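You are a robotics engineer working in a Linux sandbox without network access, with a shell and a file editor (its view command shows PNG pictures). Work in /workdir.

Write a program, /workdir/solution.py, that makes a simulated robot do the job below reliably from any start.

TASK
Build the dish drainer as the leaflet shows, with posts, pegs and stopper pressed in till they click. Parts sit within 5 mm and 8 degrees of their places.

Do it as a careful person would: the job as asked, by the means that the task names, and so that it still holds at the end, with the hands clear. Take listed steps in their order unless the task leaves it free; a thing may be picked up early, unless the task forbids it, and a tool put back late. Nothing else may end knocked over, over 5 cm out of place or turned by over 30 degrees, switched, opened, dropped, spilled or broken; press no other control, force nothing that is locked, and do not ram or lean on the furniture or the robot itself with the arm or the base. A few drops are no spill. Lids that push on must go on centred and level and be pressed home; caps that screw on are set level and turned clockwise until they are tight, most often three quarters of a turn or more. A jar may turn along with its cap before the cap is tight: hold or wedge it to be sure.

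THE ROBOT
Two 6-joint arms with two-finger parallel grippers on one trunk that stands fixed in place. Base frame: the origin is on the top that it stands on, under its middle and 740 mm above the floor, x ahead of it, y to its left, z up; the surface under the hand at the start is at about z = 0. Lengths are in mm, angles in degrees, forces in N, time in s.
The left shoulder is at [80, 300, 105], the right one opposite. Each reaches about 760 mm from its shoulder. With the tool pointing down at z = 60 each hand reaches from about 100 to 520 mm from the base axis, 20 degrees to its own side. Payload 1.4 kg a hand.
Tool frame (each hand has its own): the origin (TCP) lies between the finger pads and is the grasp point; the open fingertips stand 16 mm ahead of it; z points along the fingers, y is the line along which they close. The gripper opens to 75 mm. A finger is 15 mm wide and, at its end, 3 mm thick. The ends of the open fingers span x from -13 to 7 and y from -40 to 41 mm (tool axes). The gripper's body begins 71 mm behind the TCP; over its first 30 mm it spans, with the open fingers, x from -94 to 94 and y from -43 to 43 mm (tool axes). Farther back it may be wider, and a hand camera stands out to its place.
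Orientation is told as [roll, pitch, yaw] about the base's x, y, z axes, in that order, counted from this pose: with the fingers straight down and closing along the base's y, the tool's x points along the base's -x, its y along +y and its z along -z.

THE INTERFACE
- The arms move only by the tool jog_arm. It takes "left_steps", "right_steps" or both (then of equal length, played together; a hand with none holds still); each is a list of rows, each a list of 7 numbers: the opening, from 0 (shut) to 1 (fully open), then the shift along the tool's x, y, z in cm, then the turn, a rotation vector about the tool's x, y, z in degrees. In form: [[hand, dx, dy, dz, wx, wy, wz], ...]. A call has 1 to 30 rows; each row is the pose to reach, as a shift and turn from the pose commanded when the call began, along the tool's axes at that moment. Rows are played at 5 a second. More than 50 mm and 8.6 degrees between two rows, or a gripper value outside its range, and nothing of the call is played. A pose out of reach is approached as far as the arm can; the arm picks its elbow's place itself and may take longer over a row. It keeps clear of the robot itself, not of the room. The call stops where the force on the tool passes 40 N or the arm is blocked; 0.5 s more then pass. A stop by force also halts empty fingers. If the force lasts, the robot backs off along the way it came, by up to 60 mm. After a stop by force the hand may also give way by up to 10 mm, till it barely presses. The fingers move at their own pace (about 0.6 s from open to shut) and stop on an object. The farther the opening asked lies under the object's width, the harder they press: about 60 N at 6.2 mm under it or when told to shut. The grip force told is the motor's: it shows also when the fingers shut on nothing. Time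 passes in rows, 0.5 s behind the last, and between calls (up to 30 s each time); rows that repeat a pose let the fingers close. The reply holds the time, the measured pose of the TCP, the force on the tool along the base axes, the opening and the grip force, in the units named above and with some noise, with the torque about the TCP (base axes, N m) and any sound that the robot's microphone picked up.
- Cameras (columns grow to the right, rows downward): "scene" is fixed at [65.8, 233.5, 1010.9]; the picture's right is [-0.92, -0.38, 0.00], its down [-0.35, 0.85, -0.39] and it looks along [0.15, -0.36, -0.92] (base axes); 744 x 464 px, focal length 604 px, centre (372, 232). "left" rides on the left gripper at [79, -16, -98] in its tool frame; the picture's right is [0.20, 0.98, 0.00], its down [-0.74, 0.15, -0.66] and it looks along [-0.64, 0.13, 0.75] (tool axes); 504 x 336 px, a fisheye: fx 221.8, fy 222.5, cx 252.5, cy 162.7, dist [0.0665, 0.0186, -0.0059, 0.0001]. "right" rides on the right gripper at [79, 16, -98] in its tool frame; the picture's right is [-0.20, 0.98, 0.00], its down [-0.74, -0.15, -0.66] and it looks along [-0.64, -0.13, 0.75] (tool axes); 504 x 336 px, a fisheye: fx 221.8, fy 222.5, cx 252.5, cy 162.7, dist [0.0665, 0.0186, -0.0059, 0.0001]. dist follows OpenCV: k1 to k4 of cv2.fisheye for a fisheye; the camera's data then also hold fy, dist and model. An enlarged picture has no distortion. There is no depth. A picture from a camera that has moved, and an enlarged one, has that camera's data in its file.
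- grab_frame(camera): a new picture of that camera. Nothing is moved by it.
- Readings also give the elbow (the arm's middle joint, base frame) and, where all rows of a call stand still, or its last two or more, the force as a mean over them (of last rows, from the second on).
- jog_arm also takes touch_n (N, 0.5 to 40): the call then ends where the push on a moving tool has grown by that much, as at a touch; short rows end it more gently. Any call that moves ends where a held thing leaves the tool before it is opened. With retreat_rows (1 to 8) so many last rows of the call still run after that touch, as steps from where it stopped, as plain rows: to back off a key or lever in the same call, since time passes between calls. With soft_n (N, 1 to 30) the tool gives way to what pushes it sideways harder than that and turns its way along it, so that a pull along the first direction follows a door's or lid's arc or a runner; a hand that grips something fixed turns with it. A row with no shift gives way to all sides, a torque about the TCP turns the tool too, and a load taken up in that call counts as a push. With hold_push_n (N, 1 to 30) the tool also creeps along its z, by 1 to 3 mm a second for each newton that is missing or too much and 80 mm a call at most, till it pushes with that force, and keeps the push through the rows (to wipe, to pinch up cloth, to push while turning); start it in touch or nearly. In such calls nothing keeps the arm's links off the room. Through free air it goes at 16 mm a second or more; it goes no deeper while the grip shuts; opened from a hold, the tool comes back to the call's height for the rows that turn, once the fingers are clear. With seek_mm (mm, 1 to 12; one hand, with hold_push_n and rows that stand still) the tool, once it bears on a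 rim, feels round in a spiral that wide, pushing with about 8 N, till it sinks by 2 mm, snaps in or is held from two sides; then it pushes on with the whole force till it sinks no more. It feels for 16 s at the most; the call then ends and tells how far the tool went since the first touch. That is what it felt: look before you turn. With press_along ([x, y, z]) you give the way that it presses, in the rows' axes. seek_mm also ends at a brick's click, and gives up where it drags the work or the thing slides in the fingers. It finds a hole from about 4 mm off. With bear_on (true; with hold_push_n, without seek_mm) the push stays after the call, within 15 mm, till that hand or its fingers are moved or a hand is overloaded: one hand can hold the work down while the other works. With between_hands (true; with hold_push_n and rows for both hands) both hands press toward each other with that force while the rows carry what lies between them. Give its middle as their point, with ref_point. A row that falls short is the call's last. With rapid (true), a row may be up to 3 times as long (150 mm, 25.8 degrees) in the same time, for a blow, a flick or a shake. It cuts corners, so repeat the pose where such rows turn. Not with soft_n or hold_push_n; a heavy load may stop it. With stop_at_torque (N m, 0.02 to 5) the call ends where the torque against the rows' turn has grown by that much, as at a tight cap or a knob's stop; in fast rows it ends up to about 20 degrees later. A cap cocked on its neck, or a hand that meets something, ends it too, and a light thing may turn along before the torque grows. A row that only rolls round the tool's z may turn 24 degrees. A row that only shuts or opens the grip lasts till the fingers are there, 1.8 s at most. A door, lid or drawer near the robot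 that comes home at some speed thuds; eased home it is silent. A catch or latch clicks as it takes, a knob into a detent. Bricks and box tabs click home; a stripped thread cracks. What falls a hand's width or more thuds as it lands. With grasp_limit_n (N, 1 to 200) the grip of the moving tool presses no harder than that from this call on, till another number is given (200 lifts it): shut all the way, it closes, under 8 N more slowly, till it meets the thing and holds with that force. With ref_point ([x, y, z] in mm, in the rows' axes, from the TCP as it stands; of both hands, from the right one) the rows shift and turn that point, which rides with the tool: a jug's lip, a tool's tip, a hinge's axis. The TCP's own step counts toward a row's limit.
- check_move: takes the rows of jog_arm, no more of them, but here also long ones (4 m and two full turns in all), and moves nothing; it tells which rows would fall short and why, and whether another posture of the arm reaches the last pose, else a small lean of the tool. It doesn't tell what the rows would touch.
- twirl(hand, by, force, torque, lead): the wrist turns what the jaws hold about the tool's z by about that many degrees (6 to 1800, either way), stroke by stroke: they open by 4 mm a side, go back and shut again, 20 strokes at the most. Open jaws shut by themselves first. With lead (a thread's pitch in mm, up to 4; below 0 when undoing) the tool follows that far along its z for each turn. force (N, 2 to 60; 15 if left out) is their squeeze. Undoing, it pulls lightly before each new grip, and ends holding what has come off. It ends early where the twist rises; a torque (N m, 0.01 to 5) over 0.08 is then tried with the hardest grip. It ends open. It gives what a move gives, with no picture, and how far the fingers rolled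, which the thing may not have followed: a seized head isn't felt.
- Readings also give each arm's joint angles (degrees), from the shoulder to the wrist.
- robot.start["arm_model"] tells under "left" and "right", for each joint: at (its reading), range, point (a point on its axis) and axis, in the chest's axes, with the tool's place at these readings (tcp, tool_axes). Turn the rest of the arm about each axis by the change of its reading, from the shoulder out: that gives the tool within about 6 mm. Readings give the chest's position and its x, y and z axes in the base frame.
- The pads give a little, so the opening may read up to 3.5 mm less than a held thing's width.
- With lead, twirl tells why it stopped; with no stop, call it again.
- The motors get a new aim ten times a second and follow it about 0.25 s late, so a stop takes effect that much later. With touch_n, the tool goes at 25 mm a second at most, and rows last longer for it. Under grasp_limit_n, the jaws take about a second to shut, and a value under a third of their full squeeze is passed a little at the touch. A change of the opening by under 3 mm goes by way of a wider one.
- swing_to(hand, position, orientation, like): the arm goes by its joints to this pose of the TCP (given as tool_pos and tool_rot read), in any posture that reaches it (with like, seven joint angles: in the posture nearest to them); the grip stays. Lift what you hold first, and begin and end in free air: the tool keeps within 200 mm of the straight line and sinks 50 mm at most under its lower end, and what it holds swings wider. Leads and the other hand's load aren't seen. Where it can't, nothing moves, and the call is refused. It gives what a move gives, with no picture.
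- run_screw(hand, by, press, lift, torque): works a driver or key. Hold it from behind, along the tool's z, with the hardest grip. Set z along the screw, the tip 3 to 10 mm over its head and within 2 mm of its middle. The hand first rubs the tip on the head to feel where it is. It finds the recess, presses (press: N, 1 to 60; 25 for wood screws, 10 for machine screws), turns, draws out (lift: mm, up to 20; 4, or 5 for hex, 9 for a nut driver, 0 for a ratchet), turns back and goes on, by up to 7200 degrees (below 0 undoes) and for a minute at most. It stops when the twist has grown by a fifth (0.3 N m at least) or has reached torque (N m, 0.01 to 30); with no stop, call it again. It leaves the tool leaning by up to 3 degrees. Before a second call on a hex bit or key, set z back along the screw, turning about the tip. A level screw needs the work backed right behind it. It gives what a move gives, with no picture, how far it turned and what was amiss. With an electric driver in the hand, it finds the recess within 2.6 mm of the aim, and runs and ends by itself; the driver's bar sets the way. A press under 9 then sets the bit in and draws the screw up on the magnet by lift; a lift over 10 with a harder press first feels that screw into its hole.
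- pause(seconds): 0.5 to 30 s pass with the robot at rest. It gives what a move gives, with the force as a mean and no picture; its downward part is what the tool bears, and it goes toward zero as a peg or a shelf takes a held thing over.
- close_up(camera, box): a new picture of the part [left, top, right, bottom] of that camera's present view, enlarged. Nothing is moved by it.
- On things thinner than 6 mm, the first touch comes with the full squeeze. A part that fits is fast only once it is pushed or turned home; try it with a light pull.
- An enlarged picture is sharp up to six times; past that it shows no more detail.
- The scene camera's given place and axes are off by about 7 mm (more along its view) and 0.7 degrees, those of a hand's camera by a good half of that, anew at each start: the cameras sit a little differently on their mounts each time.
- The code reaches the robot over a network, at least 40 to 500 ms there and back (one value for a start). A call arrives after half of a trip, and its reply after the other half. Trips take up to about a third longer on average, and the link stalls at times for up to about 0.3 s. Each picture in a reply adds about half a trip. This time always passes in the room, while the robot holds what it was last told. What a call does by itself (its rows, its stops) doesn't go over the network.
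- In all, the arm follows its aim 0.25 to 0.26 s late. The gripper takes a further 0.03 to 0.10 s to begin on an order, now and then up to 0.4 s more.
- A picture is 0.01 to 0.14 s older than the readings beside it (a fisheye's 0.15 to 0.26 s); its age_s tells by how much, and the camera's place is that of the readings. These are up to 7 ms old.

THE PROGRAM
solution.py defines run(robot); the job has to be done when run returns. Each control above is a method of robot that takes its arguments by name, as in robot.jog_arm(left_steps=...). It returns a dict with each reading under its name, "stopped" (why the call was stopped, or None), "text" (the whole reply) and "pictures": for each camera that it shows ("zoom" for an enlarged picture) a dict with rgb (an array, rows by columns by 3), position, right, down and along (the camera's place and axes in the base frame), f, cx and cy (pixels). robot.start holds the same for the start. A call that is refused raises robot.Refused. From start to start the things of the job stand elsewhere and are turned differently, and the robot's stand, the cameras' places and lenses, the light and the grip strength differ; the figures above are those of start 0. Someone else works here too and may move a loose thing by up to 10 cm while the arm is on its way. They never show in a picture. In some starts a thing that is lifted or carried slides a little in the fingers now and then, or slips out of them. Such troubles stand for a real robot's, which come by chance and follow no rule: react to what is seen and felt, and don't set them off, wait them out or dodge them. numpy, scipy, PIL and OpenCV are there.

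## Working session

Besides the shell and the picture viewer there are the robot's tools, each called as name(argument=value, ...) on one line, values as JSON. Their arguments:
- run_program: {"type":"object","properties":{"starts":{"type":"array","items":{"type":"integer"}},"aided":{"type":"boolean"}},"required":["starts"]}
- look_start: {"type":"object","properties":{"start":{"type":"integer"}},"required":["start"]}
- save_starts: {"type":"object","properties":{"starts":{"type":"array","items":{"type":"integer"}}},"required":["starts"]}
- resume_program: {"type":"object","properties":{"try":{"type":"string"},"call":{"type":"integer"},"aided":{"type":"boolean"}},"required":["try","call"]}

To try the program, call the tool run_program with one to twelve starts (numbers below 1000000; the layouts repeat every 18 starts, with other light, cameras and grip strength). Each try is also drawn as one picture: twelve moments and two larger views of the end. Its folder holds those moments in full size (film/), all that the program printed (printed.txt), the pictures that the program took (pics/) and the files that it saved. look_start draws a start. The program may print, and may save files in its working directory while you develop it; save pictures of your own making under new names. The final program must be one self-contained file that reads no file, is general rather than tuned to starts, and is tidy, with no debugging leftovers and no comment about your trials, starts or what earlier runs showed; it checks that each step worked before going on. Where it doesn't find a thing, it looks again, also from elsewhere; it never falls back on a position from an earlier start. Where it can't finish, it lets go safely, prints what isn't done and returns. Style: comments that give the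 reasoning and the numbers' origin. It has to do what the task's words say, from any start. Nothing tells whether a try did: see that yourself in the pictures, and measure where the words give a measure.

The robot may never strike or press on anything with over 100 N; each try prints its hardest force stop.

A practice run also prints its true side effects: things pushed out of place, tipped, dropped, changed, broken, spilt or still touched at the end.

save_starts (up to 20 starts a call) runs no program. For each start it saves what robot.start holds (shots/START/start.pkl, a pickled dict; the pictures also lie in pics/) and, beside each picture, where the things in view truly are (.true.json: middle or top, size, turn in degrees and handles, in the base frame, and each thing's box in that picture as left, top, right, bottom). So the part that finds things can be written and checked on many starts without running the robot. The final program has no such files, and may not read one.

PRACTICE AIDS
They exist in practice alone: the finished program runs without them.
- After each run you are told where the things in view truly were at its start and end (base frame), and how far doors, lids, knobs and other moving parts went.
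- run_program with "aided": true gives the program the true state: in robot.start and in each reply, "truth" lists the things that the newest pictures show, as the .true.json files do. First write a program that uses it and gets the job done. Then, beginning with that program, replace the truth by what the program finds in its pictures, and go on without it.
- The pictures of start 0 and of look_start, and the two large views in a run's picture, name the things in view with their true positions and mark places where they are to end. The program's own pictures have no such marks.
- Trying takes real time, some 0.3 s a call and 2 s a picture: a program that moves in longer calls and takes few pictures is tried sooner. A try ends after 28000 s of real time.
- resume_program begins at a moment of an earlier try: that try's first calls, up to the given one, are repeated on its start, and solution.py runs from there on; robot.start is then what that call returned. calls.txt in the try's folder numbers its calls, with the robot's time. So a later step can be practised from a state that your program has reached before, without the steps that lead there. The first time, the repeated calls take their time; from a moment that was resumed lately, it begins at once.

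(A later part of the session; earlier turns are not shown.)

View /workdir/tmp/a.png

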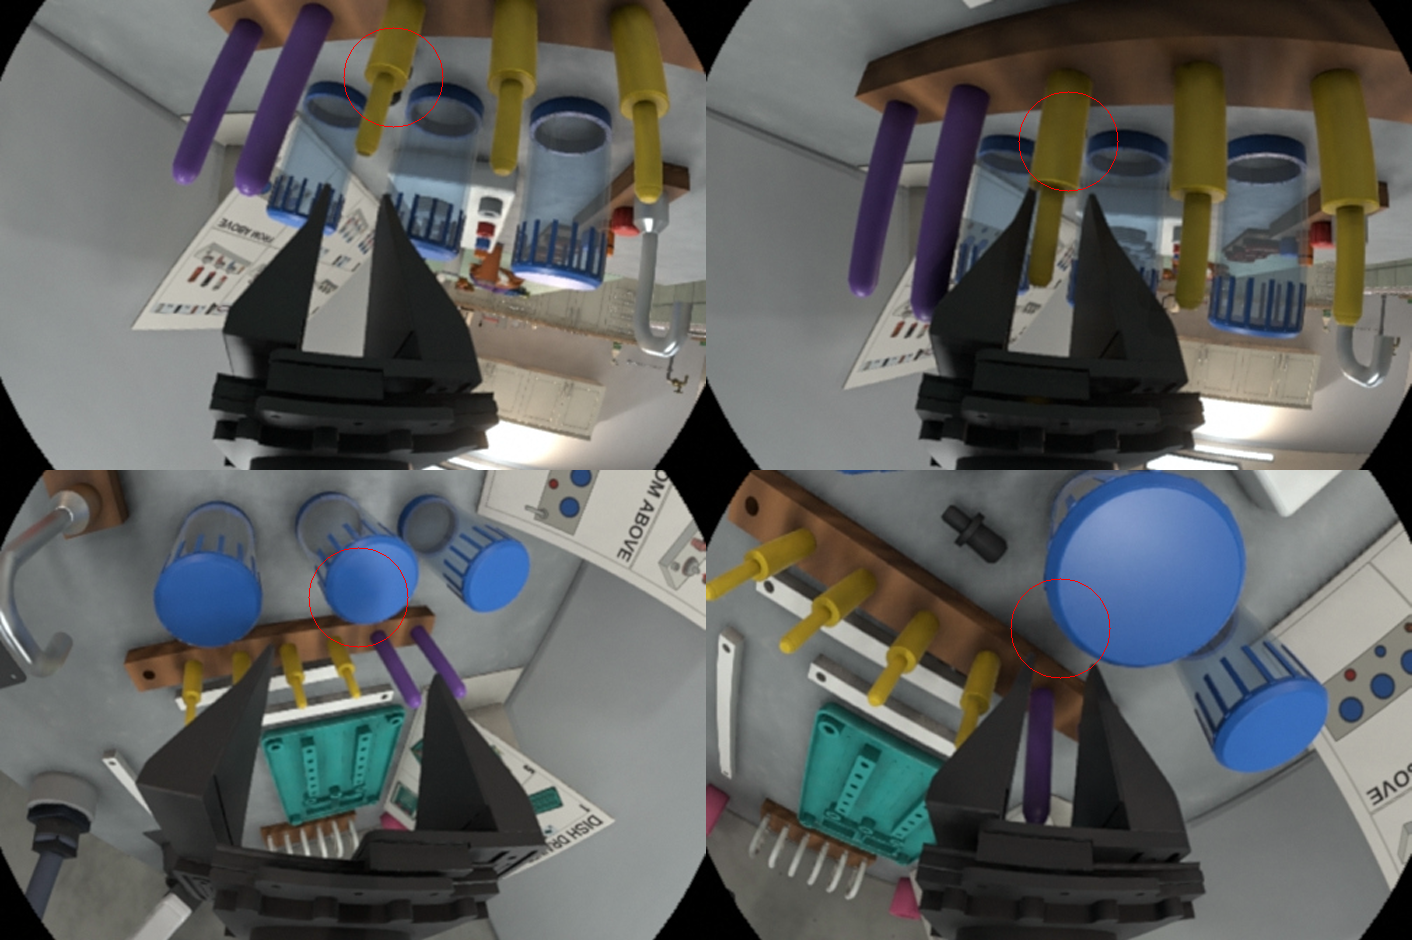

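```bash
cd /workdir && cat src/b_vision.py
```

```text
# ---------------------------------------------------------------- pictures

def soft(x, lo, hi):
    """0 at lo, 1 at hi."""
    return np.clip((x - lo) / (hi - lo), 0, 1)


class View:
    """One picture with its lens. Colours are scaled so that the grey table is about 1, 1, 1."""

    def __init__(self, pic, gain=None):
        self.f = np.array([pic['f'], pic.get('fy', pic['f'])])
        self.c = np.array([pic['cx'], pic['cy']]) - 0.5  # arrays count from a pixel's middle
        self.dist = pic.get('dist') if pic.get('model') == 'fisheye' else None
        self.given = self.placed(pic)
        self.rgb = np.asarray(pic['rgb'])
        self.h, self.w = self.rgb.shape[:2]
        # The lens blurs light, not pixel values: edges are placed in linear light (gamma 2.2).
        img = cv2.GaussianBlur((self.rgb.astype(np.float32) / 255) ** 2.2, (0, 0), 0.6) ** (1 / 2.2) * 255
        self.gain = self.grey_of(img) if gain is None else gain
        self.img = (img / self.gain).astype(np.float32)
        self.light = self.img ** 2.2
        self.maps = {}

    @staticmethod
    def placed(pic):
        U, _, V = np.linalg.svd(np.array([pic['right'], pic['down'], pic['along']], float).T)
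        return pose(pic['position'], U @ V)

    @staticmethod
    def grey_of(img):
        px = img[::3, ::3].reshape(-1, 3)
        px = px[px.min(1) > 25]
        grey = np.ones(3)
        for spread in (0.3, 0.15, 0.08):
            rel = px / grey
            near = px[np.ptp(rel, axis=1) < spread * rel.max(1)]
            if len(near) < 50:
                break
            near = near[near.sum(1) >= np.percentile(near.sum(1), 50)]
            grey = np.median(near / near.mean(1, keepdims=True), 0)
            level = np.percentile(near.mean(1), 35)
        return (grey * level).astype(np.float32)

    def project(self, P):
        P = np.asarray(P, float)
        if self.dist is None:
            return P[..., :2] / np.maximum(P[..., 2:], 1.0) * self.f + self.c
        r = np.maximum(np.hypot(P[..., 0], P[..., 1]), 1e-9)
        th = np.minimum(np.arctan2(r, P[..., 2]), 1.5)
        bent = th * np.polyval(list(self.dist[::-1]) + [1.0], th * th)
        return P[..., :2] * (bent / r)[..., None] * self.f + self.c

    def rays(self, uv):
        xy = (np.asarray(uv, float) - self.c) / self.f
        if self.dist is None:
            return unit(np.concatenate([xy, np.ones_like(xy[..., :1])], -1))
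        bent = np.maximum(np.linalg.norm(xy, axis=-1, keepdims=True), 1e-9)
        th = bent.copy()
        for _ in range(8):
            th = bent / np.polyval(list(self.dist[::-1]) + [1.0], th * th)
        return np.concatenate([xy / bent * np.sin(th), np.cos(th)], -1)

    def inside(self, uv, margin=3):
        ok = ((uv[..., 0] > margin) & (uv[..., 0] < self.w - 1 - margin)
              & (uv[..., 1] > margin) & (uv[..., 1] < self.h - 1 - margin))
        if self.dist is not None:  # the fisheye's image circle ends short of the corners
            ok &= np.linalg.norm(uv - self.c, axis=-1) < 0.5 * self.w - margin - 2
        return ok

    def colour(self, name):
        """How much each pixel looks like that material, 0 to 1."""
        if name not in self.maps:
            self.maps[name] = colour_score(self.img, name).astype(np.float32)
        return self.maps[name]


def colour_score(c, name):
    r, g, b = c[..., 0], c[..., 1], c[..., 2]
    top = np.maximum(np.maximum(r, g), b) + 0.05
    low = np.minimum(np.minimum(r, g), b)
    if name == 'teal':
        return soft((np.minimum(g, b) - r) / top, 0.12, 0.25) * soft((b - g) / top, 0.2, 0.1)
    if name == 'yellow':
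        return soft((np.minimum(r, g) - b) / top, 0.25, 0.42) * soft((r - g) / top, 0.3, 0.2)
    if name == 'purple':
        return soft((b - g) / top, 0.18, 0.35) * soft((r - g) / top, 0.03, 0.12) * soft((b - r) / top, 0.0, 0.1)
    if name == 'pink':
        return soft((r - g) / top, 0.15, 0.32) * soft((b - g) / top, 0.0, 0.07) * soft((r - b) / top, 0.0, 0.1)
    if name == 'wood':
        return (soft((r - b) / top, 0.15, 0.3) * soft((g - b) / top, 0.0, 0.07)
                * soft((r - g) / top, 0.1, 0.2) * soft((r - g) / top, 0.6, 0.5))
    if name == 'blue':
        return soft((b - r) / top, 0.35, 0.5) * soft((b - g) / top, 0.15, 0.25) * soft((g - r) / top, 0.05, 0.15)
    if name == 'paper':
        return soft(low, 0.5, 0.9) * soft((r - b) / top, 0.0, 0.05) * soft((r - b) / top, 0.3, 0.2)
    if name == 'white':
        return soft(low, 0.6, 1.1) * soft(1 - low / top, 0.35, 0.2)
    if name == 'pale':  # white in the hand's shadow
        return soft(low, 0.45, 0.8) * soft(1 - low / top, 0.35, 0.2)
    if name == 'grey':  # white in deep shadow, tinged by the tray
        return soft(low, 0.2, 0.35) * soft(1 - low / top, 0.5, 0.35)
    if name == 'dim':  # white in the darkness between the fingers
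        return soft(low, 0.1, 0.2) * soft(1 - low / top, 0.6, 0.45)
    if name == 'tinged':  # a coloured part near the tray, which it mirrors
        return soft((g - r) / top, 0.38, 0.2)
    if name == 'black':
        return soft(top, 0.8, 0.55) * soft(top - low, 0.3, 0.2)
    raise ValueError(name)


# For each kind of edge: the material on its inner side, and the mix of r, g, b that is larger
# there than outside. A linear mix puts the steepest point of a blurred edge at the true edge.
# Any other kind is the outline of that material: a change of colour, with none of it outside.
EDGE_KINDS = {
    'teal top': ('teal', (0.4, 0.4, 0.4)), 'pink top': ('pink', (0.3, 0.5, 0.4)),
    'wood': ('wood', (1.5, 0.0, -1.5)), 'white': ('pale', (0.5, 0.1, 0.4)),
    'white on teal': ('grey', (2.0, -0.55, -0.5)), 'black': ('black', (-0.33, -0.33, -0.33)),
    'paper': ('paper', (1.5, 0.5, -1.5)), 'teal': ('teal', (-1.0, 0.5, 0.5)), 'bore': ('dim', (0.4, 0.4, 0.4)),
    **{colour + ' on teal': (colour, None) for colour in ('pink', 'purple', 'yellow')},
}


def look_up(img, uv):
    uv = np.asarray(uv, np.float32)
    flat_uv = uv.reshape(uv.shape[0], -1, 2)
    out = cv2.remap(img, flat_uv, None, cv2.INTER_LINEAR, borderMode=cv2.BORDER_REPLICATE)
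    return out.reshape(uv.shape[:-1] + img.shape[2:])


# ---------------------------------------------------------------- shapes

def ring(r, z, n=32, at=(0, 0)):
    a = np.arange(n) * 2 * np.pi / n
    return np.stack([at[0] + r * np.cos(a), at[1] + r * np.sin(a), np.full(n, float(z))], 1)


def oblong(hx, hy, z, corner=0.0, at=(0, 0)):
    """Counter-clockwise rectangle with rounded corners."""
    pts = []
    for k, (sx, sy) in enumerate(((1, 1), (-1, 1), (-1, -1), (1, -1))):
        for a in (np.linspace(0, np.pi / 2, 5) if corner else [0]):
            pts.append([at[0] + sx * (hx - corner) + corner * np.cos(a + k * np.pi / 2),
                        at[1] + sy * (hy - corner) + corner * np.sin(a + k * np.pi / 2), z])
    return np.array(pts, float)


def turned(*profile):
    """Convex turned piece from (radius, height) pairs."""
    return np.vstack([ring(r, z) for r, z in profile])


def block(hx, hy, z0, z1, at=(0, 0)):
    return np.vstack([oblong(hx, hy, z0, at=at), oblong(hx, hy, z1, at=at)])


def along_loop(loop, step):
    """Points and tangents, evenly spread round a closed polygon."""
    seg = np.roll(loop, -1, 0) - loop
    ends = np.cumsum(np.linalg.norm(seg, axis=1))
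    n = max(int(ends[-1] / step), 6)
    s = (np.arange(n) + 0.5) * ends[-1] / n
    i = np.searchsorted(ends, s)
    tangent = unit(seg[i])
    return loop[i] + seg[i] - tangent * (ends[i] - s)[:, None], tangent


class Shape:
    """A thing's look: convex pieces, whose outline is used, and sharp edges of faces that look along axis `up`.

    A face loop runs counter-clockwise round a face, clockwise round a hole in it.
    """

    def __init__(self, colour, pieces, faces=(), outline=True, low=False, up=2):
        self.colour, self.pieces, self.faces = colour, list(pieces), list(faces)
        self.outline, self.low, self.up = outline, low, up


class Body:
    """Shapes at their poses, seen as one rigid thing."""

    def __init__(self, *members):
        self.members = [(m, np.eye(4)) if isinstance(m, Shape) else m for m in members]


def outline_of(piece, T):
    """The corners of a convex piece that form its outline, seen from the origin of T's frame."""
    P = apply(T, piece)
    mid = unit(unit(P).mean(0))
    depth = P @ mid
    if depth.min() < 1.0:
        return None
    a = unit(np.cross(mid, [0.3, 0.9, 0.1]))
    xy = np.stack([P @ a, P @ np.cross(mid, a)], 1) / depth[:, None]
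    return piece[cv2.convexHull(xy.astype(np.float32), returnPoints=False)[:, 0]]


def silhouettes(view, shape, S):
    """For each piece of a shape at camera-frame pose S: its distance, its outline, and that in pixels."""
    found = []
    for piece in shape.pieces:
        loop = outline_of(piece, S)
        if loop is not None:
            # A fisheye bends long edges, so these get points in between.
            dense = np.linspace(loop, np.roll(loop, -1, 0), 8 if np.ptp(loop, axis=0).max() > 40 else 1, False, axis=1)
            uv = view.project(apply(S, dense.reshape(-1, 3)))
            far = np.linalg.norm(apply(S, piece.mean(0))) + 1e4 * shape.low
            found.append((far, loop, np.round(np.clip(uv, -4000, 4000) * 16).astype(np.int32)))
    return found


def edge_points(view, body, T, others=(), blocked=None, spacing=3.5, most=900):
    """The visible edge points of `body` at camera-frame pose T: places, tangents and kinds.

    All pieces, also those of `others` (colour, silhouettes), are painted far to near to tell what is hidden.
    """
    layers = [(s.colour, silhouettes(view, s, T @ L)) for s, L in body.members] + list(others)
    X, tan, kind, owner, sharp = [], [], [], [], []
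    for k, (shape, L) in enumerate(body.members):
        eye = inv(T @ L)[:3, 3]
        loops = [(loop, shape.colour, False) for _, loop, _ in layers[k][1] if shape.outline]
        loops += [(loop[::-1], name, True) for loop, name in shape.faces if (eye - loop[0])[shape.up] > 5]
        for loop, name, is_face in loops:
            p, t = along_loop(loop, spacing * max(np.linalg.norm(eye), 60.0) / view.f[0])
            X.append(apply(L, p))
            tan.append(t @ L[:3, :3].T)
            kind += [name] * len(p)
            owner += [k + 1] * len(p)
            sharp += [is_face] * len(p)
    if not X:
        return np.zeros((0, 3)), np.zeros((0, 3)), np.array([], str)
    ids = np.zeros((view.h, view.w), np.uint8)
    paint = [(far, k + 1, uv) for k, (_, pieces) in enumerate(layers) for far, _, uv in pieces]
    for _, k, uv in sorted(paint, key=lambda item: -item[0]):
        cv2.fillPoly(ids, [uv], k, shift=4)
    if blocked is not None:
        ids[blocked] = 255
    X, tan, kind, owner, sharp = np.vstack(X), np.vstack(tan), np.array(kind), np.array(owner), np.array(sharp)
    uv, normal = edge_pixels(view, T, X, tan)
    ok = view.inside(uv) & (apply(T, X)[:, 2] > 5)

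    def id_at(offset):
        px = np.round(uv + offset * normal).astype(int)
        return ids[np.clip(px[:, 1], 0, view.h - 1), np.clip(px[:, 0], 0, view.w - 1)]

    inner, outer = id_at(-1.5), id_at(2.2)
    colours = np.array([''] + [colour for colour, _ in layers] + [''] * (255 - len(layers)))
    ok &= (inner == owner) & (outer != 255)
    ok &= np.where(sharp, (outer == owner) | (outer == 0) | (colours[outer] == 'teal'),
                   colours[outer] != colours[owner])
    on_tray = np.isin(kind, ('white', 'pink', 'purple', 'yellow')) & (colours[outer] == 'teal')
    kind = np.where(on_tray, np.char.add(kind, ' on teal'), kind)
    keep = np.flatnonzero(ok)
    if len(keep) > most:
        keep = keep[np.linspace(0, len(keep) - 1, most).astype(int)]
    return X[keep], tan[keep], kind[keep]


def edge_pixels(view, T, X, tan):
    """Pixels and outward normals; loops run clockwise in the picture, so outward is to the left."""
    uv = view.project(apply(T, X))
    d = unit(view.project(apply(T, X + 0.2 * tan)) - uv)
    return uv, np.stack([d[:, 1], -d[:, 0]], 1)


def nudged(T, x):
    """T after a shift x[:3] and a turn x[3:] along its own axes."""
    return T @ pose(x[:3], rot(x[3:]))


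def twist(A, B):
    """The nudge that takes A to B."""
    D = inv(A) @ B
    return np.r_[D[:3, 3], rotvec(D)]


def adjoint(T):
    """Maps a small motion along the axes of T's own frame to the frame that T is given in."""
    R, p = T[:3, :3], T[:3, 3]
    A = np.zeros((6, 6))
    A[:3, :3] = A[3:, 3:] = R
    A[:3, 3:] = np.cross(p, R.T).T
    return A


def spread(shift, turn):
    """Covariance of a pose that is unsure by `shift` (mm) and `turn` (degrees)."""
    return np.diag(np.r_[np.broadcast_to(shift, 3), np.radians(np.broadcast_to(turn, 3))] ** 2)


def moved_to(cov, T):
    """A covariance along the axes of T's own frame, for the frame that T is given in."""
    return adjoint(T) @ cov @ adjoint(T).T


def pixel_rates(view, T, X):
    """How each point's pixel moves with a nudge of T: points by 2 by 6."""
    uv = view.project(apply(T, X))
    steps = np.diag([0.01] * 3 + [1e-4] * 3)
    return np.stack([(view.project(apply(nudged(T, s), X)) - uv) / s.sum() for s in steps], -1)


def find_edges(view, uv, normal, kind, reach):
    """Along each normal, the offset to the best edge of its kind, and that edge's strength."""
    s = np.arange(-reach - 2.5, reach + 2.51, 0.5)
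    line = uv[:, None] + s[None, :, None] * normal[:, None]
    side = np.stack([-normal[:, 1], normal[:, 0]], 1)[:, None]
    light = sum(look_up(view.light, line + k * side) for k in (-0.8, 0, 0.8)) / 3
    c = light ** (1 / 2.2)
    slope = np.zeros((len(uv), len(s) - 8))
    right = np.zeros_like(slope)
    for name in set(kind):
        m = kind == name
        colour, mix = EDGE_KINDS.get(name, (name, None))
        drop = light[m][:, 3:-5] - light[m][:, 5:-3]
        score = colour_score(c[m], colour)
        if mix is None:  # dark channels count for more, as they do in the picture's values
            usual = c[m].mean(1, keepdims=True) + 0.15
            scale = (usual.max(-1, keepdims=True) / usual) ** 1.2
            # A round part darkens towards its outline, so a change along its own colour counts for less.
            own = unit((light[m] * score[..., None] ** 2).sum(1, keepdims=True) * scale)
            slope[m] = np.linalg.norm(drop * scale - 0.5 * (drop * scale * own).sum(-1, keepdims=True) * own, axis=-1)
            # The part may mirror the tray, or the tray may shine: one of the two scores tells them apart.
            scores = [score] + ([colour_score(c[m], 'tinged')] if name.endswith('on teal') else [])
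            right[m] = np.max([np.maximum(v[:, :-8], v[:, 1:-7]) * (1 - np.minimum(v[:, 8:], v[:, 7:-1])) for v in scores], 0)
        else:
            slope[m] = drop @ np.array(mix, np.float32)
            right[m] = np.maximum(score[:, :-8], score[:, 1:-7])
        if name == 'teal top':  # beyond it lies more of the tray or a hole
            right[m] *= np.maximum(score, soft(c[m].max(-1), 0.45, 0.3))[:, 8:]
    s = s[4:-4]
    peak = (slope[:, 1:-1] >= slope[:, :-2]) & (slope[:, 1:-1] > slope[:, 2:])
    power = np.where(peak, slope[:, 1:-1], 0) * right[:, 1:-1] / (2.2 * c.max(-1)[:, 5:-5] ** 1.2 + 0.05)
    best = np.argmax(np.sqrt(np.maximum(power, 0)) * np.exp(-0.5 * (s[1:-1] / reach) ** 2), 1)
    rows = np.arange(len(uv))
    a, b, d = (slope[rows, best + k] for k in range(3))
    offset = s[best + 1] + 0.25 * (a - d) / np.minimum(a - 2 * b + d, -1e-6)
    return np.clip(offset, -reach, reach), power[rows, best]


def outbid(uv, normal, offset):
    """Which points have found an edge that lies nearer to another edge of the model.

    A rail's side is as white as its top or as grey as the table, so of its two edges often only one shows.
    """
    i, j = np.nonzero((cdist(uv + offset[:, None] * normal, uv) < np.hypot(offset, 2.5)[:, None]) & (normal @ normal.T > 0.9))
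    apart = ((uv[j] - uv[i]) * normal[i]).sum(1)
    lost = np.zeros(len(uv), bool)
    lost[i[(np.abs(apart) > 0.5) & (np.abs(offset[i] - apart) < np.abs(offset[i]))]] = True
    return lost


class Fit:
    """A body's pose in the camera's frame, and the share and count of its `total` edge points that matched.

    `info` and `pull` are what the picture alone tells: curvature and slope of its log-likelihood at T.
    """

    def __init__(self, T, info=None, pull=None, share=0.0, count=0, total=0):
        self.T, self.info, self.pull = T, info, pull
        self.share, self.count, self.total = share, count, total
        self.surprise = 0.0  # the squared number of standard deviations from the expected pose

    def shows(self, least=0.45):
        return self.share > least and self.count >= 10

    def denies(self):
        """Enough of the body should be in sight, and it isn't."""
        return self.share < 0.3 and self.total >= 20


def refine(view, body, T, prior, cov, others=(), blocked=None, reaches=(6, 4, 2.5, 2, 2)):
    """Pulls the model's edges onto the picture's, held by the prior pose and its covariance."""
    hold = np.linalg.inv(cov + 1e-12 * np.eye(6))
    px = max(view.f[0] / 450, 1.0) if view.dist is None else 1.0
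    for k, reach in enumerate(reaches):
        if k % 2 == 0:
            X, tan, kind = edge_points(view, body, T, others, blocked)
        if len(X) < 8:
            return Fit(T)
        uv, normal = edge_pixels(view, T, X, tan)
        offset, power = find_edges(view, uv, normal, kind, reach * px)
        J = np.einsum('ni,nij->nj', normal, pixel_rates(view, T, X))
        spare = outbid(uv, normal, offset) & (power > 0.03) & np.char.startswith(kind, 'white')
        trust = soft(power, 0.015, 0.07) * ~spare
        back, x = twist(T, prior), np.zeros(6)
        for scale in (0.6, 0.35, 0.22):
            miss = offset - J @ x
            # Neighbouring points share their errors, so each counts as 0.7 px of noise.
            w = trust / (1 + (miss / (scale * reach * px)) ** 2) ** 2 / (0.7 * px) ** 2
            info = J.T @ (J * w[:, None])
            x = np.linalg.solve(info + hold, J.T @ (w * offset) + hold @ back)
        T = nudged(T, x)
    hit = ((np.abs(offset - J @ x) < 0.9 * px) & (trust > 0.3))[~spare]
    return Fit(T, info, J.T @ (w * (offset - J @ x)), float(hit.mean()), int(hit.sum()), len(hit))


def guesses(view, body, prior, cov, others=(), blocked=None, keep=4):
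    """Likely poses: random draws from the prior, scored on blurred edges and drawn again more narrowly."""
    X, tan, kind = edge_points(view, body, prior, others, blocked, most=260)
    if len(X) < 8:
        return []
    rng = np.random.default_rng(1)
    uv, normal = edge_pixels(view, prior, X, tan)
    J = pixel_rates(view, prior, X)
    root = np.linalg.cholesky(cov + 1e-12 * np.eye(6))
    moves = J @ root
    metric = np.einsum('nij,nik->jk', moves, moves) / len(X)
    sizes, axes = np.linalg.eigh(metric)
    z, width = rng.normal(size=(1500, 6)) * 1.2, math.sqrt(sizes[-1])
    if width < 1.5:  # within the reach of a plain refinement
        return []
    seen = np.ones((view.h, view.w), np.float32) if blocked is None else (~blocked).astype(np.float32)
    for blur in np.geomspace(max(width / 3.5, 1.5), 1.2, 3):
        at = uv + (z @ moves.reshape(-1, 6).T).reshape(len(z), -1, 2)
        score = -0.004 * len(X) * (z ** 2).sum(1)
        for name in set(kind):
            m = kind == name
            colour, mix = EDGE_KINDS.get(name, (name, None))
            level = 0.5 * view.colour(colour) if mix is None or name in ('teal', 'wood') else view.img @ np.float32(mix)
            level = cv2.GaussianBlur(level, (0, 0), blur)
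            there = cv2.GaussianBlur(view.colour(colour) * seen, (0, 0), blur)
            step = blur * normal[m]
            drop = look_up(level, at[:, m] - step) - look_up(level, at[:, m] + step)
            score += (np.tanh(drop / 0.15) * look_up(there, at[:, m] - step) * view.inside(at[:, m], 0)).sum(1)
        ranked, best = z[np.argsort(-score)[:300]], []
        while len(ranked) and len(best) < 12:
            best.append(ranked[0])
            d = ranked - ranked[0]
            ranked = ranked[np.einsum('ni,ij,nj->n', d, metric, d) > (2 * blur) ** 2]
        jitter = axes * np.minimum(0.7, 0.8 * blur / np.sqrt(np.maximum(sizes, 1e-9)))
        z = np.repeat(best, 80, 0)
        z += rng.normal(size=z.shape) @ jitter.T * (np.arange(len(z)) % 80 > 0)[:, None]
    return [nudged(prior, root @ b) for b in best[:keep]]


def locate(view, body, prior, cov, others=(), blocked=None):
    """The best fit of a body near its prior pose."""
    hold = np.linalg.inv(cov + 1e-12 * np.eye(6))
    fits = [refine(view, body, T, prior, cov, others, blocked)
            for T in [prior] + guesses(view, body, prior, cov, others, blocked)]
    for fit in fits:
        x = twist(prior, fit.T)
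        fit.surprise = x @ hold @ x
    # Beyond a hundred, more edge points are no more proof: they share their errors.
    weight = 100 / max(100, *(fit.total for fit in fits))
    return max(fits, key=lambda fit: weight * fit.count * (0.5 + fit.share) - 0.7 * fit.surprise)
```

```bash
cd /workdir && wc -l src/*.py && cat runs/036_start127/printed.txt | tail -30
```

```text
   102 src/a_base.py
   449 src/b_vision.py
   179 src/c_parts.py
   102 src/d_arm.py
   381 src/e_world.py
   267 src/f_find.py
   483 src/g_plan.py
   190 src/h_hand.py
   215 src/i_look.py
   451 src/j_job.py
  2819 total
stopper: not where it was: stopper
stopper: not where it was: stopper
stopper: no way to take the stopper
short rail: not where it was: stopper
short rail: not found: stopper
stopper: not found: stopper
stopper: no way to take the stopper
Not mounted: stopper
```

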